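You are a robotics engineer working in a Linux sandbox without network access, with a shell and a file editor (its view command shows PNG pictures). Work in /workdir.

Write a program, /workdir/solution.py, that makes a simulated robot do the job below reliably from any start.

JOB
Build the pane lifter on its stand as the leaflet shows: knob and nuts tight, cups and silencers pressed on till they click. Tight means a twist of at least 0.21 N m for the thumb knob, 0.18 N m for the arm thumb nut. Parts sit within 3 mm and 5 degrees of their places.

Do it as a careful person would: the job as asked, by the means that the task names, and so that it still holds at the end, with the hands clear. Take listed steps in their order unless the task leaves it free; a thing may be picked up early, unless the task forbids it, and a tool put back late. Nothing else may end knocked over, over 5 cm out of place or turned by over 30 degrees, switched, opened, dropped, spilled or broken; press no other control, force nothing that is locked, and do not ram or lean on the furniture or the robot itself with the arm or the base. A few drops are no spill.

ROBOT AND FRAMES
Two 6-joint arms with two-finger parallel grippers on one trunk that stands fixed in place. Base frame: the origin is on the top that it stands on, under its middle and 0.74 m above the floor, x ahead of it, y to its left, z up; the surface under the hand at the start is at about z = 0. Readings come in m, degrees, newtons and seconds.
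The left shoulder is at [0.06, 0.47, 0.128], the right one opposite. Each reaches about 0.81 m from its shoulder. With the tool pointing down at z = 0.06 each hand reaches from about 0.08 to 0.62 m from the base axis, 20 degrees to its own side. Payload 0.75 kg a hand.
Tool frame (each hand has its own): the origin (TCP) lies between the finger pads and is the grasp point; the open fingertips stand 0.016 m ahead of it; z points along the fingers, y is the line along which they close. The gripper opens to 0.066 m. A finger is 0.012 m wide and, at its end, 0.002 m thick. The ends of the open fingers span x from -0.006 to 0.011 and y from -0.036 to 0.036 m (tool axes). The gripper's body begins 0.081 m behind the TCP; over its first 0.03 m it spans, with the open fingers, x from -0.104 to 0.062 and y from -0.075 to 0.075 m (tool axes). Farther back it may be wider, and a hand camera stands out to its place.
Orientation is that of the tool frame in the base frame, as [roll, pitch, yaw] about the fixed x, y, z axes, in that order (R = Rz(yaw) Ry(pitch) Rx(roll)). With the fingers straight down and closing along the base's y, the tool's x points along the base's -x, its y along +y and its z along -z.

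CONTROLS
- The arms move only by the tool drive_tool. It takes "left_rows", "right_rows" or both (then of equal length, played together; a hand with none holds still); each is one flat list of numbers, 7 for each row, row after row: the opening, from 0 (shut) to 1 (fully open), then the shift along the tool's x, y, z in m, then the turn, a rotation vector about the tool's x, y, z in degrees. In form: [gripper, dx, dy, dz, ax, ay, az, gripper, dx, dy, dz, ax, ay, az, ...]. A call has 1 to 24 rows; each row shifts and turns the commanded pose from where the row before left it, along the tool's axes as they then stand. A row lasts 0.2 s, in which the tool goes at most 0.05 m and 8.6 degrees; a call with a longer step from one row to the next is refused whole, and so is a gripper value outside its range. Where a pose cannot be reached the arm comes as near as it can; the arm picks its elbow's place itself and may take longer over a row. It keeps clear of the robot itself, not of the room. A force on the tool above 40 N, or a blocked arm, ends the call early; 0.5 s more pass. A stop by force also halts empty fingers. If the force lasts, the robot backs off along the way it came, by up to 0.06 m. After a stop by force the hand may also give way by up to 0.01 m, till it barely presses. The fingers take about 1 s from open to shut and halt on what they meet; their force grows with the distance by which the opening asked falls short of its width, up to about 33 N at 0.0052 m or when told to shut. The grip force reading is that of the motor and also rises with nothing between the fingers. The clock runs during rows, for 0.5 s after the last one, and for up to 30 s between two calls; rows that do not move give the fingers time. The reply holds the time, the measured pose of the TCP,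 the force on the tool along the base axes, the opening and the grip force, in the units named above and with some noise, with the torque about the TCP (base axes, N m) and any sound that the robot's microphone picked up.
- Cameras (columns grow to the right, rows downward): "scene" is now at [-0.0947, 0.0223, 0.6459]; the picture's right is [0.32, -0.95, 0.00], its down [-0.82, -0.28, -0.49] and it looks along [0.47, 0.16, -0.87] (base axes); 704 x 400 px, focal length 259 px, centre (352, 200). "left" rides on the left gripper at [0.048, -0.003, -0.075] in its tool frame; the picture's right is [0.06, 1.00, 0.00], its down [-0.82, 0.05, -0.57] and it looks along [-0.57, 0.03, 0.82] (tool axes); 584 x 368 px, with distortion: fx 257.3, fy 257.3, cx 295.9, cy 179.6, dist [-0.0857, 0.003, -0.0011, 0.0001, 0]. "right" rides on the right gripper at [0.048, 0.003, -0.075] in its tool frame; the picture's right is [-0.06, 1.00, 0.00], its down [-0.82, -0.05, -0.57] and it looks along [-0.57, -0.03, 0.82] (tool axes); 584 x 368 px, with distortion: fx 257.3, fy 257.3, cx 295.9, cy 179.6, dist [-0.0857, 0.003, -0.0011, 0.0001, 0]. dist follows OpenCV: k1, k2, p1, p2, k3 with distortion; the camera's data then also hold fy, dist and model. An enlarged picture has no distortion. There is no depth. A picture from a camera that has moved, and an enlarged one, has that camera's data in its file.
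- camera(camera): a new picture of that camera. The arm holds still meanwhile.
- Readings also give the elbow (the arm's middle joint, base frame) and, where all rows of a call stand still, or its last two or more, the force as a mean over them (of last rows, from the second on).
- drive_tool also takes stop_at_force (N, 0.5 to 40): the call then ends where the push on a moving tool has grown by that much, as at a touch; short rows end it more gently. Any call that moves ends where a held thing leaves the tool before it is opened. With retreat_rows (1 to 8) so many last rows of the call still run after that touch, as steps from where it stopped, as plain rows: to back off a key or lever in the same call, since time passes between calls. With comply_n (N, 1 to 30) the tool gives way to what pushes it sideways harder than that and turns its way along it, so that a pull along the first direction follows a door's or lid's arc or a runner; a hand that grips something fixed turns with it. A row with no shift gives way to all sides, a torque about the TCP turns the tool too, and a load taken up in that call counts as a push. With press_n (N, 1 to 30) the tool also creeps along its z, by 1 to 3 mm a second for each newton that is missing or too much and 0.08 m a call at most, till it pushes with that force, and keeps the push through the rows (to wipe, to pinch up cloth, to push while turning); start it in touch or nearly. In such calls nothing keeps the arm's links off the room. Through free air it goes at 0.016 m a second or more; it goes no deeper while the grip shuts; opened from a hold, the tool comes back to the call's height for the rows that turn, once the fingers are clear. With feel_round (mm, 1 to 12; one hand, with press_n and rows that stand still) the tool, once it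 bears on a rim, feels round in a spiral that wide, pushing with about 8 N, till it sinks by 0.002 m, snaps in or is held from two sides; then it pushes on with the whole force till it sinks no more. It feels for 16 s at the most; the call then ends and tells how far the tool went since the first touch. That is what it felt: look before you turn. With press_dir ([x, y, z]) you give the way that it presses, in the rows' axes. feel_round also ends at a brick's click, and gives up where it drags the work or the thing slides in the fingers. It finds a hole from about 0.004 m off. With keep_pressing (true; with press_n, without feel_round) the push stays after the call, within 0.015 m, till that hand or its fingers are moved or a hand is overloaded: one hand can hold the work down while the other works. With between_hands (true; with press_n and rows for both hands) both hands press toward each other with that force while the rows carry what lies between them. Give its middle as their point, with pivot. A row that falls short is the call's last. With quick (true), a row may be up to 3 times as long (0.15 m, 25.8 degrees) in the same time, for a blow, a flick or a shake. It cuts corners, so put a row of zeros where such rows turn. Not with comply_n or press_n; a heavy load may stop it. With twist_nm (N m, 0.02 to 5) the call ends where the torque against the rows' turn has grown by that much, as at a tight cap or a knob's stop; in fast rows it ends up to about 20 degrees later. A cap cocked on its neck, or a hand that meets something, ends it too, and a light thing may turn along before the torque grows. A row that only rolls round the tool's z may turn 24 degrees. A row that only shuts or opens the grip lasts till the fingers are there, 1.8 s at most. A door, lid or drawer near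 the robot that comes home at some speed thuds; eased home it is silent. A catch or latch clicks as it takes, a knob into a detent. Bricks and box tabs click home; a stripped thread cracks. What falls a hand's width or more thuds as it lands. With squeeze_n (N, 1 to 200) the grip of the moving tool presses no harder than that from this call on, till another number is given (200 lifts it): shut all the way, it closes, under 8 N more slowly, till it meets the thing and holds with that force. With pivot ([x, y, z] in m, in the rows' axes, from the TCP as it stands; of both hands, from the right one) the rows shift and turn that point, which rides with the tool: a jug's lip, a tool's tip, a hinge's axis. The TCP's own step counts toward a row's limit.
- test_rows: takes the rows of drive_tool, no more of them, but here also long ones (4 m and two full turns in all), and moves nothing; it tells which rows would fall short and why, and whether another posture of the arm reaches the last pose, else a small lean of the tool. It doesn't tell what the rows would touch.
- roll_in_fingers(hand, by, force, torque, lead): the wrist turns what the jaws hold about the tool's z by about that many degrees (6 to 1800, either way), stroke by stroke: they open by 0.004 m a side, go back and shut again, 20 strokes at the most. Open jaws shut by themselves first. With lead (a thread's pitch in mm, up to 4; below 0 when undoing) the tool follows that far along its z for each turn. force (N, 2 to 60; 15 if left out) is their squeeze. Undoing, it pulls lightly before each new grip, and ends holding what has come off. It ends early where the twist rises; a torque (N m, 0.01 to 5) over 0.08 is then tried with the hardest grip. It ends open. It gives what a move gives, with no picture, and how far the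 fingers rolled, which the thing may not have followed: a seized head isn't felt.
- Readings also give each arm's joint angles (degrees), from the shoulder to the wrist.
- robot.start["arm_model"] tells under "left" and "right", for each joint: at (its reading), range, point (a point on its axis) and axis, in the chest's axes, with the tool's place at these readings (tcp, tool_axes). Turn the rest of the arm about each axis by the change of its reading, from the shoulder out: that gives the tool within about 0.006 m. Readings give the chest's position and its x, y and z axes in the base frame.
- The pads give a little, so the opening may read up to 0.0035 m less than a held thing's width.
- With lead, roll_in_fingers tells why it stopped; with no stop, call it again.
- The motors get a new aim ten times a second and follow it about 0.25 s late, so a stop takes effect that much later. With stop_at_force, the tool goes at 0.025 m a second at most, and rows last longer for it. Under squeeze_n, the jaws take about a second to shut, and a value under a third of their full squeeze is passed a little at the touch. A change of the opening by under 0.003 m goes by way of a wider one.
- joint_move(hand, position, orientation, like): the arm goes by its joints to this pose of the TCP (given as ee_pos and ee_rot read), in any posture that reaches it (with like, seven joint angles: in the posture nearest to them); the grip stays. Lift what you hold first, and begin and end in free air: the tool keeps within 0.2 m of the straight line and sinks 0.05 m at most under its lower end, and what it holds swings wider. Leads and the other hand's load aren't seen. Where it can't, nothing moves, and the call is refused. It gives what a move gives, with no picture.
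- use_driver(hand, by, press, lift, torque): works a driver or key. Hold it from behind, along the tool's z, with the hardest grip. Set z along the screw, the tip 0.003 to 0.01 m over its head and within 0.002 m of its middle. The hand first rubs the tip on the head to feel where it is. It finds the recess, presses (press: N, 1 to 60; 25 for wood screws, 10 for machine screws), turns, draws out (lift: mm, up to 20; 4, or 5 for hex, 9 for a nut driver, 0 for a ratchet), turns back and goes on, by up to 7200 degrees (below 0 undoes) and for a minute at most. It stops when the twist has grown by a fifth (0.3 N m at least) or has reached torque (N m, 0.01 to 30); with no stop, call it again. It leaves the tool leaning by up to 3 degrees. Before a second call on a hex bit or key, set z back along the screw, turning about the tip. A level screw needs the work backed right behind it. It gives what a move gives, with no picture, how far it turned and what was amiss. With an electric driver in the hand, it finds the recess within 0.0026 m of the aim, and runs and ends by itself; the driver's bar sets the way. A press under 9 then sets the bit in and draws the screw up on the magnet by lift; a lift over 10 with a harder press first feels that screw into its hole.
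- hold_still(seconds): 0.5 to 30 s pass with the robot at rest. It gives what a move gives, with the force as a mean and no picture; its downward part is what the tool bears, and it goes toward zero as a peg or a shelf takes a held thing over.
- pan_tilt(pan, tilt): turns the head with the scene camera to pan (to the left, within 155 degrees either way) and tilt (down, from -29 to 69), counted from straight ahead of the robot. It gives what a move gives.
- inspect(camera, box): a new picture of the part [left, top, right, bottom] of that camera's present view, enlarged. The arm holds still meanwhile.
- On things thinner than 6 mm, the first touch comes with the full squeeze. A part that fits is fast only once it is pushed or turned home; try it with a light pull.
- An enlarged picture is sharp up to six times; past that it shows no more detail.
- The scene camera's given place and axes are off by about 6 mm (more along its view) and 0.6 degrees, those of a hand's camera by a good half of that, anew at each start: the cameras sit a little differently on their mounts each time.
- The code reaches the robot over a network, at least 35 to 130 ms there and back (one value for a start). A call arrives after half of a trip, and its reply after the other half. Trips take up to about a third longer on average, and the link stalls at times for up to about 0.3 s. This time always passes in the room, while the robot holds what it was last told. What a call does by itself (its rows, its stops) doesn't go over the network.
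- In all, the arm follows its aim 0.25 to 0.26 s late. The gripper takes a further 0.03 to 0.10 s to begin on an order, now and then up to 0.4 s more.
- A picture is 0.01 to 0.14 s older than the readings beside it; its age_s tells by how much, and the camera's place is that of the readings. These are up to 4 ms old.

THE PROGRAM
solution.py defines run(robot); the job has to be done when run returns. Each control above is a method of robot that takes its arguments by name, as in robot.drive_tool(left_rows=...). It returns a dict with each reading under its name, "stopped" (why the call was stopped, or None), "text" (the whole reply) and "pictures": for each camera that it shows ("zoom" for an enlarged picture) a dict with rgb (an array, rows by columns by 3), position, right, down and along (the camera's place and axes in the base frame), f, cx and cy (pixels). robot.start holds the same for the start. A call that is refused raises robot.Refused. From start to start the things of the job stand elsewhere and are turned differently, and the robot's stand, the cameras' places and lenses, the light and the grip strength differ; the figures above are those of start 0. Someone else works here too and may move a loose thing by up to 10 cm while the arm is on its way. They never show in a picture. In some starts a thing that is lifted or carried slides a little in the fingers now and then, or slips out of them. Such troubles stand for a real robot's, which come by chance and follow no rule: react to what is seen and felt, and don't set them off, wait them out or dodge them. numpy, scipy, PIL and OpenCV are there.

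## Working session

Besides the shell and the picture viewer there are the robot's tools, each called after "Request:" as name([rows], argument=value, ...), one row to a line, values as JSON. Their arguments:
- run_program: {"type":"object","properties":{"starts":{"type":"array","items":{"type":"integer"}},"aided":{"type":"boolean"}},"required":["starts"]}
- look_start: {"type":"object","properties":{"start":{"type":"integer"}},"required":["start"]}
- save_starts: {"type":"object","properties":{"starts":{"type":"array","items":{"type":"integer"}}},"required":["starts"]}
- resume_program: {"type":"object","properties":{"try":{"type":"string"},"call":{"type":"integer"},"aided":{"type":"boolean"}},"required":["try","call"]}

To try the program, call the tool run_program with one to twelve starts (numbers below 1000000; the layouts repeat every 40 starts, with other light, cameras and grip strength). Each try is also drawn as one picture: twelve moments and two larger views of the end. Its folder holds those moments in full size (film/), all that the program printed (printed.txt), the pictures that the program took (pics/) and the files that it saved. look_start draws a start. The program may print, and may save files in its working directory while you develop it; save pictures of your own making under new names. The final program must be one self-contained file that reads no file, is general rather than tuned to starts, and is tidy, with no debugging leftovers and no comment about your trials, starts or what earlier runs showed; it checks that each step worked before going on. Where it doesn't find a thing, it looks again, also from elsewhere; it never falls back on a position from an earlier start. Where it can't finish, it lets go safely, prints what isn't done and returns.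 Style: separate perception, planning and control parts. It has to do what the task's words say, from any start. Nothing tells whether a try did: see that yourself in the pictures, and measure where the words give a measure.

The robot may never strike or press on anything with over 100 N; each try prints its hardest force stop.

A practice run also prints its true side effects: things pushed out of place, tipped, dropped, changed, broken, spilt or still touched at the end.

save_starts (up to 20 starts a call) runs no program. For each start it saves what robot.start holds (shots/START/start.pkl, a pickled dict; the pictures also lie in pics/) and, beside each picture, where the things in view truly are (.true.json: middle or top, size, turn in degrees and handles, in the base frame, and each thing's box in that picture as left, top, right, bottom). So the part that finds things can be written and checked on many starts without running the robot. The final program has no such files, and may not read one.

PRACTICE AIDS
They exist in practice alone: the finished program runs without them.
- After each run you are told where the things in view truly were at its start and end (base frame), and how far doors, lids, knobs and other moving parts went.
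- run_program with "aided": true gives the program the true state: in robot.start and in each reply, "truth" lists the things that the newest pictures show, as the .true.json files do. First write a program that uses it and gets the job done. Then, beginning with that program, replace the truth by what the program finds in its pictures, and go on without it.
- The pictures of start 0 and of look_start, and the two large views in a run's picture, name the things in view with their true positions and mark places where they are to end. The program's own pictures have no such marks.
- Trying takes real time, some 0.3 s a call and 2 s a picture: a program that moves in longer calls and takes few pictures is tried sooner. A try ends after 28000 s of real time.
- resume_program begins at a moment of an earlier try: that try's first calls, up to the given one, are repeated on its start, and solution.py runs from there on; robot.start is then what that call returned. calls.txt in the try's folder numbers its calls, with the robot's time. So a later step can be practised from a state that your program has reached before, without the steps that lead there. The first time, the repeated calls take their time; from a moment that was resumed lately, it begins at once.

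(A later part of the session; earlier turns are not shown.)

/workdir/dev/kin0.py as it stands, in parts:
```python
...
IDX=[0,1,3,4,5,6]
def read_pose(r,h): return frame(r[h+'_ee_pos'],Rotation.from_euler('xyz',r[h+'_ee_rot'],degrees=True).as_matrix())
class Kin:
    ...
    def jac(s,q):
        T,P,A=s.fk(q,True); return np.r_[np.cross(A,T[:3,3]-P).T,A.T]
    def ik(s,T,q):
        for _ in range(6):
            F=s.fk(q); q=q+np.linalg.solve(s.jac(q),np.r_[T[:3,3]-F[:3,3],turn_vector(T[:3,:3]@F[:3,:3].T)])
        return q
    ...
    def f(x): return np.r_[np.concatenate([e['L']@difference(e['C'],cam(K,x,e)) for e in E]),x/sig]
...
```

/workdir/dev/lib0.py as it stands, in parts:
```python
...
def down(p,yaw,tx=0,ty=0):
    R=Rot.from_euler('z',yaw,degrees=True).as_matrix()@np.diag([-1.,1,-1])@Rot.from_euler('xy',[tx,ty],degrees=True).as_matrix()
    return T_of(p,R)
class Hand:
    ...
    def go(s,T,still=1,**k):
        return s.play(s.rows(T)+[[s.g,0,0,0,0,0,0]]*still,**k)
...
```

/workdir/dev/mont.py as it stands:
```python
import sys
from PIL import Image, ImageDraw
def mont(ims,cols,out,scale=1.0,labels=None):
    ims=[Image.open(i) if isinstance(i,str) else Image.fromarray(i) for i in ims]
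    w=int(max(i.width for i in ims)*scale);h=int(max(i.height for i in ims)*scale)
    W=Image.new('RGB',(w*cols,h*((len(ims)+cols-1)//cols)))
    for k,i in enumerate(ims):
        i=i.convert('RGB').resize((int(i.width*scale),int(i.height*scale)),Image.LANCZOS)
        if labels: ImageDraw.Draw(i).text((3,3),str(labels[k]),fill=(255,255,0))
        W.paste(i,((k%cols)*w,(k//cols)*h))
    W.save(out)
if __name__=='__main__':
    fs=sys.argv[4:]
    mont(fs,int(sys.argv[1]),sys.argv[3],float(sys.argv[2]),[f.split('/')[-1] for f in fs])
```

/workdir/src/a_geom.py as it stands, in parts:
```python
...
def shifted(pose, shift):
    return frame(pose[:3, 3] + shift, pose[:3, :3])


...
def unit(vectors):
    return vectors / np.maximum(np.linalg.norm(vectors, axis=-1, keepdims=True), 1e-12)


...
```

View /workdir/pics/b.png

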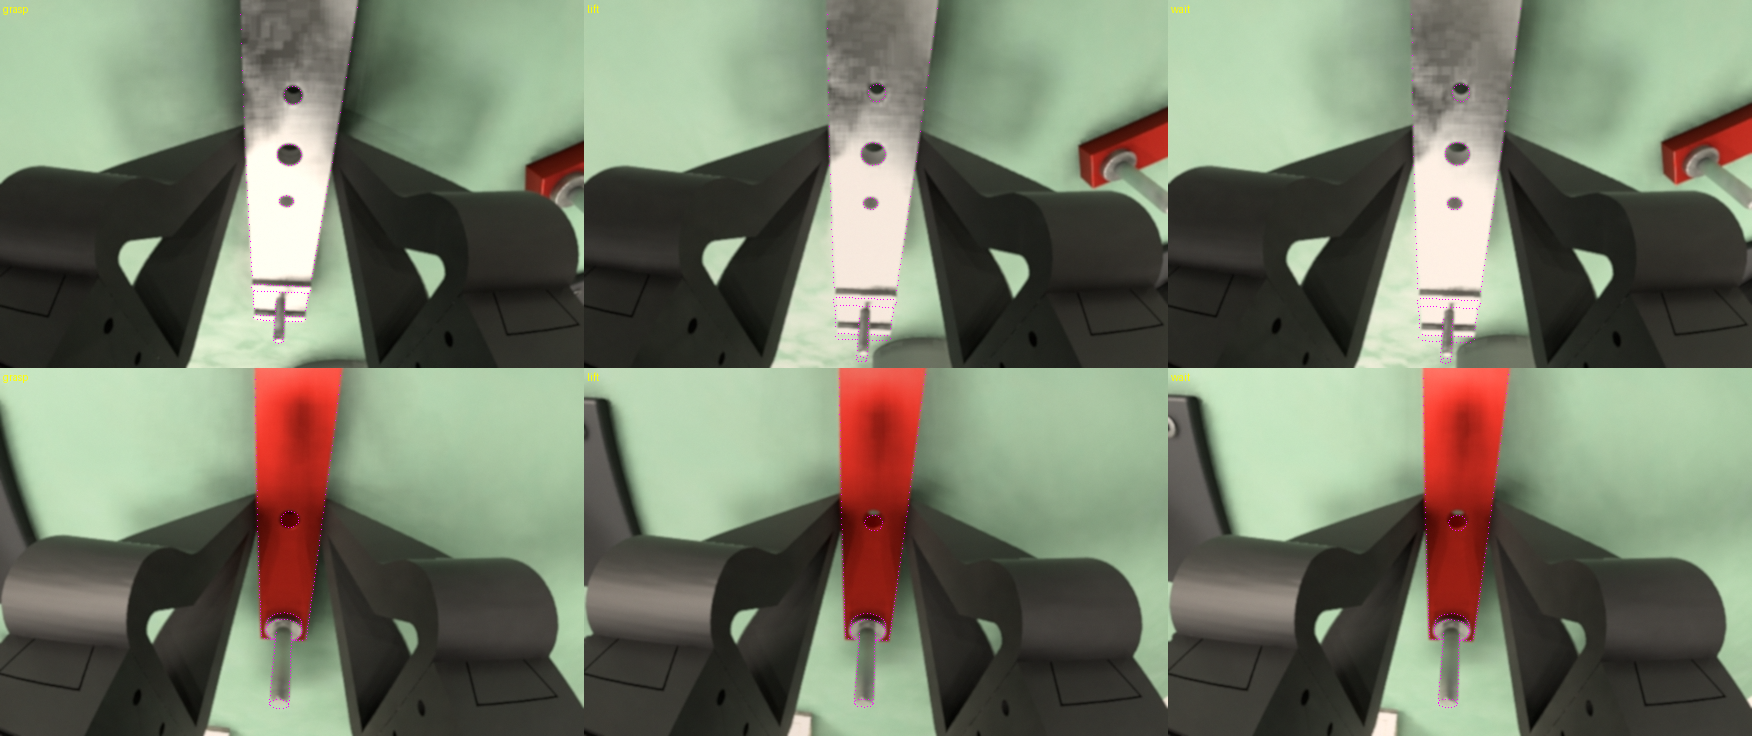

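Request:
run_program(starts=[1])

```text
start 1: the program ran to its end; ended at 51 s after 36 calls; force stops 0; side effects: none; picture: runs/012_start1/film.png
truly, at the start (base frame, m): main beam middle [0.052, 0.273, 0.018], turned -113.0 degrees; vacuum ejector middle [0.431, 0.462, 0.011], turned 52.0 degrees; cross arm middle [0.225, 0.225, 0.025], turned 98.0 degrees; buffer sleeve middle [0.279, -0.322, 0.012], turned 124.0 degrees; buffer sleeve middle [0.118, -0.034, 0.012], turned 125.0 degrees; cross arm middle [0.353, 0.363, 0.025], turned -94.0 degrees; buffer sleeve middle [0.204, -0.439, 0.012], turned 6.0 degrees; buffer sleeve middle [0.382, -0.407, 0.012], turned -171.0 degrees; thumb knob middle [0.202, -0.09, 0.01], turned 177.0 degrees; arm thumb nut middle [0.515, -0.304, 0.008], turned -133.0 degrees; exhaust silencer middle [0.318, -0.071, 0.016], turned 79.0 degrees; bellows suction cup middle [0.144, 0.045, 0.016], turned 131.0 degrees; bellows suction cup middle [0.382, 0.04, 0.016], turned 131.0 degrees; arm thumb nut middle [0.1, -0.107, 0.008], turned -178.0 degrees; exhaust silencer middle [0.214, -0.204, 0.016], turned 110.0 degrees; bellows suction cup middle [0.413, -0.099, 0.016], turned -44.0 degrees
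truly, at the end (base frame, m): main beam middle [0.261, 0.029, 0.068], turned -90.0 degrees; vacuum ejector middle [0.431, 0.462, 0.011], turned 52.0 degrees; cross arm middle [0.225, 0.225, 0.025], turned 98.0 degrees; buffer sleeve middle [0.279, -0.322, 0.012], turned 124.0 degrees; buffer sleeve middle [0.118, -0.034, 0.012], turned 125.0 degrees; cross arm middle [0.353, 0.363, 0.025], turned -94.0 degrees; buffer sleeve middle [0.204, -0.439, 0.012], turned 6.0 degrees; buffer sleeve middle [0.382, -0.407, 0.012], turned -171.0 degrees; thumb knob middle [0.202, -0.09, 0.01], turned 177.0 degrees; arm thumb nut middle [0.515, -0.304, 0.008], turned -133.0 degrees; exhaust silencer middle [0.318, -0.071, 0.016], turned 79.0 degrees; bellows suction cup middle [0.144, 0.045, 0.016], turned 131.0 degrees; bellows suction cup middle [0.382, 0.04, 0.016], turned 131.0 degrees; arm thumb nut middle [0.1, -0.107, 0.008], turned -178.0 degrees; exhaust silencer middle [0.214, -0.204, 0.016], turned 110.0 degrees; bellows suction cup middle [0.413, -0.099, 0.016], turned -44.0 degrees
17 pre: p[-0.99 -2.3  17.17] tilt[-0.28  0.2 ] w53.2 g0.1 F[-0.7, -3.6, 1.6] c-r[-4.68 -1.62  1.15]
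18 shut: p[-1.61 -2.08 17.15] tilt[-0.16  0.16] w32.1 g26.7 F[-0.3, -1.9, -0.5] c-r[-3.98 -1.82  1.15]
    left joints allow a turn about the tool's z of: [150.0, -190.0]
  grasp inhand q0.94 origin [ 1.65 -0.61  0.46] rot [0.29 0.05 0.04]
  lift inhand q0.89 origin [ 1.38 -0.61  0.8 ] rot [ 0.34 -0.24  0.05]
  lift2 inhand q0.89 origin [ 1.47 -0.55  0.84] rot [ 0.05 -0.33  0.  ]
34 hover: p[-3.37 -0.09 45.52] tilt[-0.59  1.01] w32.1 g26.9 F[3.7, -8.8, -0.5] c-r[-1.37 -2.38 12.04]
STOP stopped in row 3 (left hand): it sank and bears again, or is held from two sides; the commanded pose is now the measured one
43 felt: p[-1.23  0.78 -0.7 ] tilt[-0.07  0.12] w32.1 g27.0 F[-2.2, 5.9, -2.2] c-r[0. 0. 0.]
    left joints allow a turn about the tool's z of: [150.0, -200.0] | the left tool went since the first touch: [-0.0005, 0.0006, -0.0172] | stopped in row 3 (left hand): it sank and bears again, or is held from two sides; the commanded pose is now the measured one
48 press: p[-1.01  0.38 -0.73] tilt[0.03 0.01] w32.1 g27.1 F[1.1, -1.9, 9.9] c-r[-0.2  0.4  0. ]
    left joints allow a turn about the tool's z of: [150.0, -200.0]
50 open: p[ 0.15 -1.   -1.03] tilt[ 0.41 -0.41] w46.0 g0.0 F[1.7, -2.5, 3.7] c-r[-1.3  1.8  0.2]
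    left joints allow a turn about the tool's z of: [150.0, -200.0]
51 up: p[-1.2   1.46 40.62] tilt[-0.47  1.41] w46.0 g0.0 F[0.3, -1.5, -6.3] c-r[-0.2 -1.  18.9]
```

```bash
cd /workdir; python3 dev/t11.py >/dev/null
```

```text
(no output)
```

View /workdir/pics/a.png

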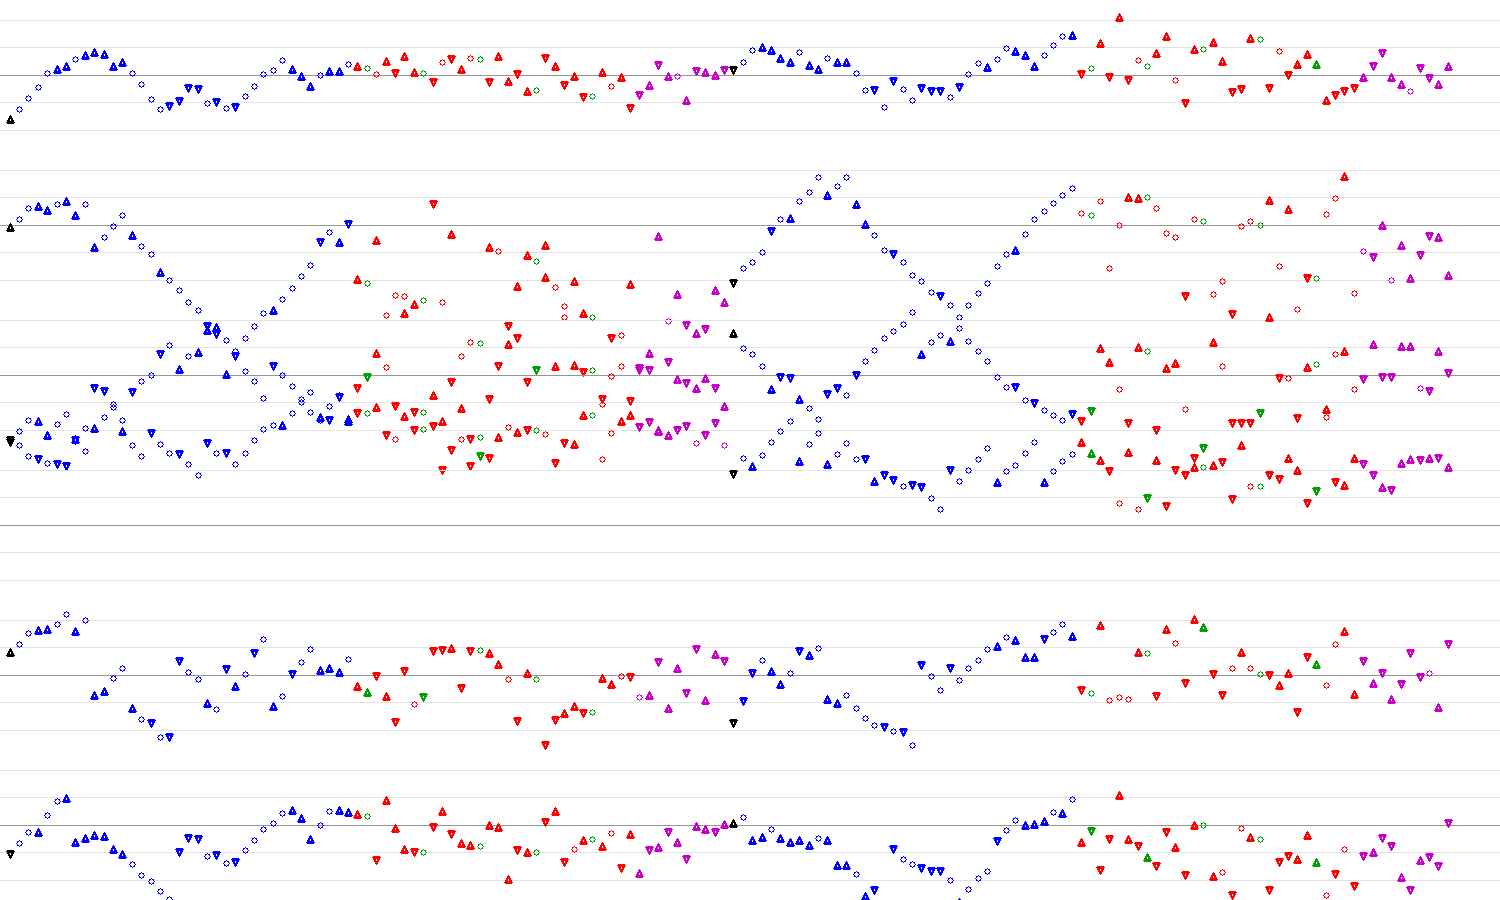

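```bash
cd /workdir; cat > solution.py <<'EOF'
import sys; sys.path.insert(0,'/workdir/dev')
from ex0 import *
def run(robot):
    L,R=Hand(robot,'left'),Hand(robot,'right'); K=Kin(robot.start['arm_model']['right'])
    L.go(down([0.3,0.5,0.3],0)); R.go(down([0.25,-0.05,0.16],60))
    fr=[]; rng=np.random.default_rng(0); t=0
    def jm(T,name):
        r=robot.joint_move(hand='right',position=[float(x) for x in T[:3,3]],orientation=[float(x) for x in Rotation.from_matrix(T[:3,:3]).as_euler('xyz',degrees=True)])
        fr.append((name,T,r)); return r
    p=np.array([0.25,-0.05,0.13]); er=unit(np.array([.19,.42,0]))
    for k in list(range(10))+list(range(10,-1,-1)):
        r=jm(down(p+er*k*.0007,60),'ramp')
    print(r['text'])
    for k in range(25):
        r=jm(down(p+rng.uniform(-.004,.004,3),60),'rand')
    for k in range(10):
        r=jm(down(p+rng.uniform(-.04,.04,3),60),'dither')
    print([round(f[2]['time'],1) for f in fr])
    print(robot.test_rows(right_rows=[1,0,0.0,-.02,0,0,0, 1,-.3,0,0,0,0,0]))
    pickle.dump((robot.start,[],fr),open('log.pkl','wb'))
EOF
cat > dev/t15.py <<'EOF'
from kin0 import *
st,log,fr=pickle.load(open(sys.argv[1]+'/log.pkl','rb'))
K=Kin(st['arm_model']['right'])
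for name,C,r in fr:
    q0=np.radians(r['right_joint angles'])[IDX]; T=read_pose(r,'right')
    q=K.ik(T,q0); qc=K.ik(C,q0); tau=K.jac(q).T@np.r_[r['right_ft_force'],r['right_ft_torque']]
    print(name,np.degrees(qc-q),(T[:3,3]-C[:3,3])*1000,tau)
EOF
```

```text
(no output)
```

Request:
run_program(starts=[1])

```text
start 1: the program ran to its end; ended at 54 s after 59 calls; force stops 0; side effects: none; picture: runs/013_start1/film.png
truly, at the start (base frame, m): main beam middle [0.052, 0.273, 0.018], turned -113.0 degrees; vacuum ejector middle [0.431, 0.462, 0.011], turned 52.0 degrees; cross arm middle [0.225, 0.225, 0.025], turned 98.0 degrees; buffer sleeve middle [0.279, -0.322, 0.012], turned 124.0 degrees; buffer sleeve middle [0.118, -0.034, 0.012], turned 125.0 degrees; cross arm middle [0.353, 0.363, 0.025], turned -94.0 degrees; buffer sleeve middle [0.204, -0.439, 0.012], turned 6.0 degrees; buffer sleeve middle [0.382, -0.407, 0.012], turned -171.0 degrees; thumb knob middle [0.202, -0.09, 0.01], turned 177.0 degrees; arm thumb nut middle [0.515, -0.304, 0.008], turned -133.0 degrees; exhaust silencer middle [0.318, -0.071, 0.016], turned 79.0 degrees; bellows suction cup middle [0.144, 0.045, 0.016], turned 131.0 degrees; bellows suction cup middle [0.382, 0.04, 0.016], turned 131.0 degrees; arm thumb nut middle [0.1, -0.107, 0.008], turned -178.0 degrees; exhaust silencer middle [0.214, -0.204, 0.016], turned 110.0 degrees; bellows suction cup middle [0.413, -0.099, 0.016], turned -44.0 degrees
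truly, at the end (base frame, m): main beam middle [0.052, 0.273, 0.018], turned -113.0 degrees; vacuum ejector middle [0.431, 0.462, 0.011], turned 52.0 degrees; cross arm middle [0.225, 0.225, 0.025], turned 98.0 degrees; buffer sleeve middle [0.279, -0.322, 0.012], turned 124.0 degrees; buffer sleeve middle [0.118, -0.034, 0.012], turned 125.0 degrees; cross arm middle [0.353, 0.363, 0.025], turned -94.0 degrees; buffer sleeve middle [0.204, -0.439, 0.012], turned 6.0 degrees; buffer sleeve middle [0.382, -0.407, 0.012], turned -171.0 degrees; thumb knob middle [0.202, -0.09, 0.01], turned 177.0 degrees; exhaust silencer middle [0.318, -0.071, 0.016], turned 79.0 degrees; bellows suction cup middle [0.144, 0.045, 0.016], turned 131.0 degrees; bellows suction cup middle [0.382, 0.04, 0.016], turned 131.0 degrees; arm thumb nut middle [0.1, -0.107, 0.008], turned -178.0 degrees; exhaust silencer middle [0.214, -0.204, 0.016], turned 110.0 degrees; bellows suction cup middle [0.413, -0.099, 0.016], turned -44.0 degrees; bellows suction cup middle [0.131, -0.332, 0.016], turned 94.0 degrees
time: 21.7
left_ee_pos: [0.2979, 0.5018, 0.299]
left_ee_rot: [-179.9, 0.0, -179.9]
left_ft_force: [2.7, 0.8, 0.7]
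left_ft_torque: [-0.01, -0.08, -0.01]
left_gripper_width: 0.0661
left_grasp_force: 0.0
left_joint angles: [-7.7, -21.0, 0.0, 97.6, 0.1, 103.4, -7.6]
left_elbow: [0.01, 0.464, 0.4275]
right_ee_pos: [0.2505, -0.0511, 0.1177]
right_ee_rot: [-179.8, -1.8, -120.0]
right_ft_force: [5.0, 12.9, 1.2]
right_ft_torque: [-0.3, 0.09, -0.01]
right_gripper_width: 0.0659
right_grasp_force: 0.0
right_joint angles: [65.5, 23.3, 0.0, 78.8, 0.0, 79.8, 5.5]
right_elbow: [0.1322, -0.3089, 0.3794]
chest position: [-0.0001, 0.0001, 0.128]
chest axes: [[1.0, 0.0, 0.0], [0.0, 1.0, 0.0], [0.0, 0.0, 1.0]]
head pan, tilt: [7.5, 67.0]
[4.8, 5.6, 6.5, 7.3, 8.2, 9.0, 9.9, 10.7, 11.6, 12.4, 13.2, 14.1, 14.9, 15.8, 16.6, 17.4, 18.3, 19.1, 20.0, 20.8, 21.7, 22.5, 23.4, 24.2, 25.1, 26.0, 26.8, 27.7, 28.6, 29.4, 30.3, 31.2, 32.0, 32.9, 33.7, 34.6, 35.4, 36.3, 37.2, 38.0, 38.9, 39.7, 40.6, 41.5, 42.3, 43.2, 44.2, 45.1, 46.0, 46.9, 47.9, 49.1, 50.2, 51.2, 52.3, 53.4]
{'stopped': None, 'text': 'right hand would fall short: row 2 (row 2: the arm is stretched; short by 0.232 m and 0.0 degrees; no clear posture reaches the last pose from here)', 'right hand would fall short': 'row 2 (row 2: the arm is stretched; short by 0.232 m and 0.0 degrees; no clear posture reaches the last pose from here)', 'pictures': {}}
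```

```bash
cd /workdir; python3 dev/t15.py runs/013_start1
```

```text
ramp [ 0.14 -0.29  0.09  0.15 -0.31  0.01] [ 1.2 -1.3 -1.9] [ 0.06 -2.26 -1.87 -0.11 -0.13 -0.03]
ramp [ 0.17 -0.19 -0.33  0.04 -0.09  0.06] [ 0.61 -2.24 -3.2 ] [-0.33 -1.38 -0.57 -0.27  0.38 -0.02]
ramp [ 0.17 -0.24 -0.51  0.02 -0.06  0.07] [ 0.32 -2.88 -4.5 ] [ 0.2  -0.32  0.78 -0.03  0.89 -0.04]
ramp [ 0.12 -0.27 -0.9   0.1   0.16 -0.  ] [-0.27 -3.71 -6.8 ] [ 0.02  0.88  3.54 -0.1   2.15 -0.01]
ramp [ 0.12 -0.18 -1.05  0.1   0.21  0.  ] [-0.45 -4.15 -6.8 ] [-0.17  0.79  3.56 -0.16  2.28  0.  ]
ramp [ 0.13 -0.28 -0.95  0.1   0.21  0.02] [-0.14 -3.79 -7.1 ] [-0.16  1.06  3.78 -0.16  2.21  0.  ]
ramp [ 0.14 -0.17 -1.14  0.1   0.3   0.02] [-0.33 -4.33 -7.2 ] [ 0.61  0.8   3.8   0.11  2.4  -0.04]
ramp [ 0.11 -0.26 -1.08  0.1   0.32 -0.01] [-0.42 -3.86 -7.6 ] [-0.51  1.42  3.89 -0.3   2.11 -0.03]
ramp [ 0.11 -0.15 -1.27  0.1   0.4  -0.  ] [-0.61 -4.4  -7.7 ] [ 0.13  1.14  3.85 -0.03  2.28 -0.04]
ramp [ 0.12 -0.27 -0.9   0.    0.17  0.02] [-0.5  -3.54 -6.8 ] [ 0.23  1.01  3.83  0.01  2.32 -0.01]
ramp [ 0.12 -0.2  -1.05  0.    0.25  0.02] [-0.69 -3.88 -7.  ] [-0.12  1.39  4.12 -0.13  2.33 -0.03]
ramp [ 0.12 -0.38 -0.76  0.    0.14  0.02] [-0.3  -3.04 -7.  ] [ 0.57  1.39  3.95  0.13  2.2  -0.06]
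ramp [ 0.14 -0.52 -0.55  0.    0.06  0.04] [ 0.09 -2.5  -7.  ] [-0.13  0.43  1.32 -0.16  0.75 -0.01]
ramp [ 0.14 -0.66 -0.33  0.   -0.02  0.04] [ 0.38 -1.86 -7.  ] [ 0.25 -0.96 -0.73  0.01 -0.08 -0.03]
ramp [ 0.13 -0.79 -0.13  0.   -0.08  0.03] [ 0.57 -1.23 -7.1 ] [ 0.51 -0.58 -0.62  0.1  -0.18 -0.03]
ramp [ 0.14 -0.92 -0.13 -0.01 -0.06  0.04] [ 0.66 -1.19 -8.1 ] [ 0.17 -0.83 -2.61  0.01 -1.43 -0.03]
ramp [ 0.09 -1.08 -0.05  0.07 -0.18 -0.02] [ 0.55 -1.25 -9.  ] [-0.03 -1.3  -3.09 -0.06 -1.57 -0.03]
ramp [ 0.09 -1.19  0.12  0.07 -0.24  0.08] [ 0.73 -0.71 -9.  ] [-0.14 -0.94 -3.01 -0.11 -1.68 -0.01]
ramp [ 0.1  -1.3  -0.03  0.05 -0.19  0.09] [  0.52  -1.18 -10.6 ] [-0.25 -0.99 -3.61 -0.2  -2.1  -0.04]
ramp [ 0.1  -1.49  0.12  0.04 -0.34  0.09] [  0.51  -1.04 -11.4 ] [ 0.15 -0.33 -3.27  0.   -2.15 -0.01]
ramp [ 0.1  -1.59  0.09  0.03 -0.31  0.1 ] [  0.5  -1.1 -12.3] [ 0.35 -0.38 -3.66  0.12 -2.44  0.01]
rand [-0.13 -1.61 -0.01  0.03 -0.1  -0.23] [ -1.1   -0.16 -12.93] [ 0.11 -0.89 -4.19 -0.01 -2.6  -0.01]
rand [ 0.16 -1.55 -1.04  0.06  0.27  0.15] [ -0.23  -4.11 -17.7 ] [ 0.22  2.34  1.35  0.04 -0.35 -0.03]
rand [-0.06 -1.11 -1.05 -0.02 -0.05 -0.15] [ -2.55  -4.34 -14.25] [-0.02  1.78  2.3  -0.06  1.09  0.  ]
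rand [-0.15 -0.59 -0.91  0.03 -0.22 -0.26] [-3.08 -4.03 -9.32] [ 0.    1.3   3.35 -0.05  2.19 -0.01]
rand [-0.16 -1.85  0.02  0.04  0.12 -0.26] [ -0.86   0.83 -14.74] [-0.36 -0.02 -4.07 -0.2  -3.28  0.01]
rand [ 0.11 -1.03 -0.93  0.02  0.25  0.11] [ -0.51  -3.51 -13.03] [-0.2   1.58  2.03 -0.17  0.57 -0.02]
rand [-0.18 -1.43  0.03  0.03 -0.21 -0.18] [ -1.5   -0.18 -11.33] [ 0.46 -0.45 -2.95  0.14 -1.86  0.04]
rand [ 0.13 -1.35 -1.01 -0.01  0.35  0.13] [ -0.49  -3.56 -15.98] [ 0.48  2.1   2.04  0.17  0.3  -0.05]
rand [-0.07 -1.55 -0.94 -0.02  0.28 -0.16] [ -1.92  -2.77 -17.18] [-0.19  2.46  1.85 -0.14 -0.01 -0.01]
rand [-0.07 -0.74 -0.85 -0.04  0.09 -0.16] [ -2.15  -2.88 -10.3 ] [0.07 1.32 3.16 0.04 1.58 0.04]
rand [ 0.06 -1.17 -0.02 -0.03 -0.12 -0.04] [ 0.09 -0.71 -9.48] [-0.19 -1.26 -3.25 -0.11 -1.71  0.01]
rand [ 0.08 -1.01 -0.56 -0.02  0.27 -0.01] [ -0.17  -1.8  -10.98] [-0.22  0.44 -0.55 -0.13 -0.77 -0.01]
rand [ 0.12 -0.86 -0.99  0.04  0.24  0.11] [ -0.49  -3.72 -11.97] [-0.04  1.87  3.06 -0.08  1.24 -0.02]
rand [ 0.14 -1.15  0.11 -0.03 -0.26  0.15] [ 0.74 -0.87 -8.67] [-0.17 -0.91 -2.97 -0.11 -1.63 -0.01]
rand [-0.14 -1.36 -0.01  0.05 -0.14 -0.25] [ -1.15  -0.2  -10.93] [ 0.13 -0.8  -3.33 -0.01 -1.99 -0.02]
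rand [ 0.   -1.37 -0.39 -0.04  0.26 -0.09] [ -0.52  -0.82 -12.99] [ 0.09  0.41 -1.55  0.03 -1.56  0.02]
rand [ 0.02 -1.11 -0.88  0.01  0.18  0.12] [ -1.17  -3.16 -13.4 ] [ 0.06  1.84  2.63 -0.04  0.89 -0.03]
rand [-0.04 -0.74 -0.34 -0.05 -0.32  0.08] [-1.51 -2.31 -7.67] [0.18 0.09 0.5  0.06 0.56 0.01]
rand [-0.17 -1.82  0.1   0.   -0.19 -0.27] [ -1.39   0.2  -14.  ] [ 0.17 -0.41 -3.97  0.08 -2.74  0.04]
rand [-0.08 -1.26 -0.2   0.04 -0.25 -0.18] [ -1.27  -1.55 -11.12] [ 0.06 -0.18 -1.18  0.01 -0.58  0.01]
rand [ 0.28 -1.48 -0.07 -0.05 -0.06  0.19] [  1.56  -1.49 -12.13] [ 0.14 -0.33 -3.29  0.05 -2.13  0.  ]
rand [ 0.11 -1.37 -0.91  0.01  0.27  0.01] [ -0.54  -3.39 -15.58] [0.2  1.84 1.72 0.06 0.2  0.  ]
rand [ 0.18 -0.57 -0.98 -0.05  0.15  0.19] [-0.4  -4.14 -9.62] [-0.26  1.69  3.5  -0.14  1.78 -0.02]
rand [ 0.09 -1.27 -0.82  0.02  0.37  0.09] [ -0.24  -2.53 -14.32] [ 0.07  1.7   1.   -0.03 -0.27 -0.05]
rand [-0.08 -0.44 -0.97 -0.04  0.11 -0.07] [-2.32 -3.34 -8.5 ] [-0.03  1.11  3.46 -0.03  2.03 -0.01]
dither [ 0.16 -0.82 -1.   -0.07  0.32  0.16] [  0.08  -2.42 -11.91] [-0.41  1.62  3.25 -0.22  1.62  0.  ]
dither [ 0.23 -0.15 -0.25 -0.02 -0.1  -0.27] [ 0.98 -2.   -2.52] [-0.13 -1.45 -1.12 -0.05  0.05  0.05]
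dither [-0.07 -1.84  0.11  0.02 -0.19  0.23] [ -0.29   0.56 -14.26] [ 0.14 -0.41 -4.28  0.02 -3.08 -0.01]
dither [ 0.11 -0.23 -1.08 -0.02  0.3   0.22] [-0.47 -3.36 -7.49] [-0.09  1.25  4.21 -0.09  2.56 -0.03]
dither [ 0.18 -1.75  0.01 -0.01 -0.17 -0.32] [  1.14  -0.79 -13.62] [-0.33 -0.51 -4.14 -0.11 -2.73  0.03]
dither [ 0.03 -0.24 -1.12  0.   -0.13  0.13] [-2.29 -5.23 -7.88] [ 0.14  1.47  4.1   0.02  2.96 -0.05]
dither [ 0.14 -1.93 -0.91  0.01  0.34  0.14] [  0.71  -1.4  -21.88] [ 0.32  3.2   1.8   0.09 -0.24  0.  ]
dither [-0.16 -2.04  0.25 -0.08 -0.33  0.25] [ -1.3    1.19 -15.99] [-0.06 -0.54 -4.54 -0.06 -3.46 -0.02]
dither [ 0.16 -1.9   0.   -0.01 -0.2  -0.24] [  0.41  -2.   -15.59] [-0.41 -0.24 -4.02 -0.18 -2.84  0.02]
dither [ 0.09 -0.3  -1.01 -0.08  0.31  0.21] [-0.95 -3.28 -7.79] [-0.23  1.41  4.29 -0.14  2.75 -0.03]
```

```bash
cd /workdir; cat > solution.py <<'EOF'
import sys; sys.path.insert(0,'/workdir/dev')
from ex0 import *
def run(robot):
    H={h:Hand(robot,h) for h in('left','right')}
    fr=[]; rng=np.random.default_rng(0)
    def jm(h,T,name):
        r=robot.joint_move(hand=h,position=[float(x) for x in T[:3,3]],orientation=[float(x) for x in Rotation.from_matrix(T[:3,:3]).as_euler('xyz',degrees=True)])
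        H[h].cmd=T; fr.append((name,h,T,r)); return r
    for h,sg in(('left',1),('right',-1)): H[h].go(down([0.3,sg*0.47,0.25],0))
    for h,sg in(('left',1),('right',-1)):
      for k in range(12):
        d,tilt=[(.2,0),(.3,0),(.4,0),(.48,0),(.54,0),(.62,30)][k%6]; az=-sg*np.radians(rng.uniform(-5,10)); p=np.array([.06+d*np.cos(az),sg*.47+d*np.sin(az),.12])
        T=down(p,np.degrees(az)+(0 if tilt else rng.uniform(-80,80)),0,-tilt)
        for i in range(8):
            U=shifted(T,rng.uniform(-.02,.02,3))
            if k<6: jm(h,U,'jm')
            else: fr.append(('dt',h,U,H[h].go(U,still=0)))
      H[h].go(down([0.3,sg*0.47,0.25],0))
    pickle.dump((robot.start,[],fr),open('log.pkl','wb'))
EOF
cat > dev/t16.py <<'EOF'
from kin0 import *
img=np.full((1000,1800,3),255,np.uint8)
for c,f in enumerate(sys.argv[1:]):
  st,log,fr=pickle.load(open(f+'/log.pkl','rb'))
  for h in('left','right'):
    K=Kin(st['arm_model'][h]); D=[]; qp=None
    for name,hh,C,r in fr:
        if hh!=h: continue
        q0=np.radians(r[h+'_joint angles'])[IDX]; T=read_pose(r,h); q=K.ik(T,q0); qc=K.ik(C,q0)
        if qp is not None: D.append((name=='jm',np.degrees(q-qp),np.degrees(qc-q),K.tau(q)))
        qp=q
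    jm,mv,e,tau=[np.array(x) for x in zip(*D)]
    out=[]
    for j in range(6):
        k=(np.abs(mv[:,j])>.25)&(np.abs(mv[:,j])<8); s=np.sign(mv[:,j]); t=tau[:,j]
        A=np.c_[s,0*t+1,t,s*np.abs(t),mv[:,j]] if j in(1,2,4) else np.c_[s,0*t+1,mv[:,j]]
        x=np.linalg.solve(A[k].T@A[k]+1e-2*np.eye(A.shape[1]),A[k].T@e[k,j]); r=e[:,j]-A@x
        print(f[-8:],h[0],j,np.round(x,3).tolist(),'rms jm %.2f dt %.2f'%(r[k&jm].std(),r[k&~jm].std()),'tau %.1f..%.1f'%(t.min(),t.max()))
EOF
```

```text
(no output)
```

Request:
run_program(starts=[1,13,4])

```text
start 1: the program ran to its end; ended at 209 s after 196 calls; force stops 0; side effects: none; picture: runs/014_start1/film.png
truly, at the start (base frame, m): main beam middle [0.052, 0.273, 0.018], turned -113.0 degrees; vacuum ejector middle [0.431, 0.462, 0.011], turned 52.0 degrees; cross arm middle [0.225, 0.225, 0.025], turned 98.0 degrees; buffer sleeve middle [0.279, -0.322, 0.012], turned 124.0 degrees; buffer sleeve middle [0.118, -0.034, 0.012], turned 125.0 degrees; cross arm middle [0.353, 0.363, 0.025], turned -94.0 degrees; buffer sleeve middle [0.204, -0.439, 0.012], turned 6.0 degrees; buffer sleeve middle [0.382, -0.407, 0.012], turned -171.0 degrees; thumb knob middle [0.202, -0.09, 0.01], turned 177.0 degrees; arm thumb nut middle [0.515, -0.304, 0.008], turned -133.0 degrees; exhaust silencer middle [0.318, -0.071, 0.016], turned 79.0 degrees; bellows suction cup middle [0.144, 0.045, 0.016], turned 131.0 degrees; bellows suction cup middle [0.382, 0.04, 0.016], turned 131.0 degrees; arm thumb nut middle [0.1, -0.107, 0.008], turned -178.0 degrees; exhaust silencer middle [0.214, -0.204, 0.016], turned 110.0 degrees; bellows suction cup middle [0.413, -0.099, 0.016], turned -44.0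 degrees
truly, at the end (base frame, m): main beam middle [0.052, 0.273, 0.018], turned -113.0 degrees; vacuum ejector middle [0.431, 0.462, 0.011], turned 52.0 degrees; cross arm middle [0.225, 0.225, 0.025], turned 98.0 degrees; buffer sleeve middle [0.279, -0.322, 0.012], turned 124.0 degrees; buffer sleeve middle [0.118, -0.034, 0.012], turned 125.0 degrees; cross arm middle [0.353, 0.363, 0.025], turned -94.0 degrees; buffer sleeve middle [0.204, -0.439, 0.012], turned 6.0 degrees; buffer sleeve middle [0.382, -0.407, 0.012], turned -171.0 degrees; thumb knob middle [0.202, -0.09, 0.01], turned 177.0 degrees; arm thumb nut middle [0.515, -0.304, 0.008], turned -133.0 degrees; exhaust silencer middle [0.318, -0.071, 0.016], turned 79.0 degrees; bellows suction cup middle [0.144, 0.045, 0.016], turned 131.0 degrees; bellows suction cup middle [0.382, 0.04, 0.016], turned 131.0 degrees; arm thumb nut middle [0.1, -0.107, 0.008], turned -178.0 degrees; exhaust silencer middle [0.214, -0.204, 0.016], turned 110.0 degrees; bellows suction cup middle [0.413, -0.099, 0.016], turned -44.0 degrees

start 13: the program ran to its end; ended at 207 s after 196 calls; force stops 0; side effects: none; picture: runs/014_start13/film.png
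truly, at the start (base frame, m): main beam middle [0.332, 0.366, 0.018], turned 96.0 degrees; vacuum ejector middle [0.494, 0.326, 0.011], turned -44.0 degrees; cross arm middle [0.38, 0.184, 0.025], turned 93.0 degrees; buffer sleeve middle [0.362, -0.222, 0.012], turned -116.0 degrees; buffer sleeve middle [0.257, 0.081, 0.012], turned 27.0 degrees; cross arm middle [0.152, 0.212, 0.025], turned -35.0 degrees; buffer sleeve middle [0.223, -0.318, 0.012], turned 30.0 degrees; buffer sleeve middle [0.521, -0.209, 0.012], turned 47.0 degrees; thumb knob middle [0.507, -0.06, 0.01], turned 13.0 degrees; arm thumb nut middle [0.507, 0.17, 0.008], turned -12.0 degrees; exhaust silencer middle [0.374, -0.443, 0.016], turned 176.0 degrees; bellows suction cup middle [0.18, 0.024, 0.016], turned -54.0 degrees; bellows suction cup middle [0.441, 0.094, 0.016], turned 131.0 degrees; arm thumb nut middle [0.374, -0.298, 0.008], turned 148.0 degrees; exhaust silencer middle [0.541, -0.324, 0.016], turned 64.0 degrees; bellows suction cup middle [0.462, -0.161, 0.016], turned -176.0 degrees
truly, at the end (base frame, m): main beam middle [0.332, 0.366, 0.018], turned 96.0 degrees; vacuum ejector middle [0.494, 0.326, 0.011], turned -44.0 degrees; cross arm middle [0.38, 0.184, 0.025], turned 93.0 degrees; buffer sleeve middle [0.362, -0.222, 0.012], turned -116.0 degrees; buffer sleeve middle [0.257, 0.081, 0.012], turned 27.0 degrees; cross arm middle [0.152, 0.212, 0.025], turned -35.0 degrees; buffer sleeve middle [0.223, -0.318, 0.012], turned 30.0 degrees; buffer sleeve middle [0.521, -0.209, 0.012], turned 47.0 degrees; thumb knob middle [0.507, -0.06, 0.01], turned 13.0 degrees; arm thumb nut middle [0.507, 0.17, 0.008], turned -12.0 degrees; exhaust silencer middle [0.374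, -0.443, 0.016], turned 176.0 degrees; bellows suction cup middle [0.18, 0.024, 0.016], turned -54.0 degrees; bellows suction cup middle [0.441, 0.094, 0.016], turned 131.0 degrees; arm thumb nut middle [0.374, -0.298, 0.008], turned 148.0 degrees; exhaust silencer middle [0.541, -0.324, 0.016], turned 64.0 degrees; bellows suction cup middle [0.462, -0.161, 0.016], turned -176.0 degrees

start 4: the program ran to its end; ended at 191 s after 196 calls; force stops 0; side effects: none; picture: runs/014_start4/film.png
truly, at the start (base frame, m): main beam middle [0.152, 0.116, 0.018], turned 60.0 degrees; vacuum ejector middle [0.363, 0.454, 0.011], turned 151.0 degrees; cross arm middle [0.364, 0.175, 0.025], turned -175.0 degrees; buffer sleeve middle [0.156, -0.074, 0.012], turned -79.0 degrees; buffer sleeve middle [0.053, -0.341, 0.012], turned -40.0 degrees; cross arm middle [0.196, 0.314, 0.025], turned 156.0 degrees; buffer sleeve middle [0.2, -0.199, 0.012], turned -35.0 degrees; buffer sleeve middle [0.362, -0.242, 0.012], turned -103.0 degrees; thumb knob middle [0.328, -0.325, 0.01], turned 119.0 degrees; arm thumb nut middle [0.254, -0.306, 0.008], turned -32.0 degrees; exhaust silencer middle [0.206, -0.284, 0.016], turned -129.0 degrees; bellows suction cup middle [0.122, -0.182, 0.016], turned -129.0 degrees; bellows suction cup middle [0.189, -0.405, 0.016], turned -107.0 degrees; arm thumb nut middle [0.135, -0.286, 0.008], turned -24.0 degrees; exhaust silencer middle [0.381, -0.048, 0.016], turned -32.0 degrees; bellows suction cup middle [0.448, -0.447, 0.016], turned -28.0 degrees
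truly, at the end (base frame, m): main beam middle [0.152, 0.116, 0.018], turned 60.0 degrees; vacuum ejector middle [0.363, 0.454, 0.011], turned 151.0 degrees; cross arm middle [0.364, 0.175, 0.025], turned -175.0 degrees; buffer sleeve middle [0.156, -0.074, 0.012], turned -79.0 degrees; buffer sleeve middle [0.053, -0.341, 0.012], turned -40.0 degrees; cross arm middle [0.196, 0.314, 0.025], turned 156.0 degrees; buffer sleeve middle [0.2, -0.199, 0.012], turned -35.0 degrees; buffer sleeve middle [0.362, -0.242, 0.012], turned -103.0 degrees; thumb knob middle [0.328, -0.325, 0.01], turned 119.0 degrees; arm thumb nut middle [0.254, -0.306, 0.008], turned -32.0 degrees; exhaust silencer middle [0.206, -0.284, 0.016], turned -129.0 degrees; bellows suction cup middle [0.122, -0.182, 0.016], turned -129.0 degrees; bellows suction cup middle [0.189, -0.405, 0.016], turned -107.0 degrees; arm thumb nut middle [0.135, -0.286, 0.008], turned -24.0 degrees; exhaust silencer middle [0.381, -0.048, 0.016], turned -32.0 degrees; bellows suction cup middle [0.448, -0.447, 0.016], turned -28.0 degrees
```

```bash
cd /workdir; python3 dev/t16.py runs/014_start*
```

```text
4_start1 l 0 [0.085, -0.064, -0.004] rms jm 0.14 dt 0.20 tau 0.0..0.0
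4_start1 l 1 [0.266, -0.077, -0.148, 0.08, 0.011] rms jm 0.10 dt 0.21 tau 1.6..8.5
4_start1 l 2 [0.91, 0.086, -0.157, -0.145, 0.036] rms jm 0.12 dt 0.37 tau 3.2..4.0
4_start1 l 3 [-0.067, 0.087, 0.176] rms jm 0.09 dt 0.17 tau -0.0..0.0
4_start1 l 4 [0.187, -0.018, -0.199, -0.007, 0.025] rms jm 0.15 dt 0.27 tau -0.0..0.4
4_start1 l 5 [0.158, -0.008, 0.009] rms jm 0.12 dt 0.24 tau -0.0..0.0
4_start1 r 0 [0.129, 0.006, -0.023] rms jm 0.11 dt 0.23 tau 0.0..0.0
4_start1 r 1 [0.15, -0.22, -0.151, 0.089, 0.027] rms jm 0.13 dt 0.27 tau 1.5..8.4
4_start1 r 2 [0.321, -1.897, 0.452, 0.045, 0.024] rms jm 0.25 dt 0.45 tau 3.2..4.0
4_start1 r 3 [0.058, 0.123, 0.134] rms jm 0.08 dt 0.13 tau -0.0..0.0
4_start1 r 4 [0.151, -0.015, -0.679, 0.108, 0.049] rms jm 0.25 dt 0.34 tau -0.0..0.4
4_start1 r 5 [0.277, -0.021, -0.018] rms jm 0.13 dt 0.26 tau -0.0..0.0
_start13 l 0 [0.094, -0.044, -0.012] rms jm 0.14 dt 0.13 tau 0.0..0.0
_start13 l 1 [0.214, 0.017, -0.157, 0.099, 0.003] rms jm 0.07 dt 0.15 tau 1.6..8.5
_start13 l 2 [0.437, 0.328, -0.243, 0.014, 0.026] rms jm 0.11 dt 0.29 tau 3.2..4.0
_start13 l 3 [0.032, -0.012, 0.194] rms jm 0.05 dt 0.08 tau -0.0..0.0
_start13 l 4 [0.214, 0.049, -0.049, 0.127, 0.026] rms jm 0.12 dt 0.18 tau -0.0..0.4
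_start13 l 5 [0.147, -0.011, 0.013] rms jm 0.16 dt 0.15 tau -0.0..0.0
_start13 r 0 [0.073, -0.007, -0.005] rms jm 0.09 dt 0.14 tau 0.0..0.0
_start13 r 1 [0.195, -0.028, -0.16, 0.089, 0.023] rms jm 0.12 dt 0.13 tau 1.5..8.4
_start13 r 2 [0.241, -0.458, 0.0, 0.052, 0.025] rms jm 0.18 dt 0.20 tau 3.2..4.0
_start13 r 3 [0.149, -0.045, 0.051] rms jm 0.03 dt 0.14 tau -0.0..0.0
_start13 r 4 [0.23, 0.091, -0.694, 0.081, 0.015] rms jm 0.18 dt 0.22 tau -0.0..0.4
_start13 r 5 [0.113, -0.032, 0.018] rms jm 0.09 dt 0.18 tau -0.0..0.0
4_start4 l 0 [0.073, -0.033, -0.007] rms jm 0.15 dt 0.16 tau 0.0..0.0
4_start4 l 1 [0.208, -0.06, -0.15, 0.099, 0.002] rms jm 0.09 dt 0.12 tau 1.6..8.5
4_start4 l 2 [-0.144, 1.358, -0.518, 0.175, 0.024] rms jm 0.12 dt 0.21 tau 3.3..4.0
4_start4 l 3 [0.048, 0.058, 0.038] rms jm 0.19 dt 0.13 tau -0.0..0.0
4_start4 l 4 [0.195, -0.057, -0.04, -0.039, 0.021] rms jm 0.13 dt 0.22 tau -0.0..0.4
4_start4 l 5 [0.204, 0.002, -0.001] rms jm 0.21 dt 0.14 tau -0.0..0.0
4_start4 r 0 [0.101, -0.046, -0.0] rms jm 0.09 dt 0.17 tau 0.0..0.0
4_start4 r 1 [0.169, -0.062, -0.156, 0.087, 0.009] rms jm 0.09 dt 0.10 tau 1.6..8.4
4_start4 r 2 [0.215, 0.184, -0.169, 0.074, 0.021] rms jm 0.13 dt 0.18 tau 3.2..4.0
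4_start4 r 3 [0.03, 0.01, 0.136] rms jm 0.08 dt 0.11 tau -0.0..0.0
4_start4 r 4 [0.218, -0.016, -0.343, -0.033, 0.014] rms jm 0.11 dt 0.16 tau -0.0..0.4
4_start4 r 5 [0.148, -0.084, 0.032] rms jm 0.09 dt 0.15 tau -0.0..0.0
```

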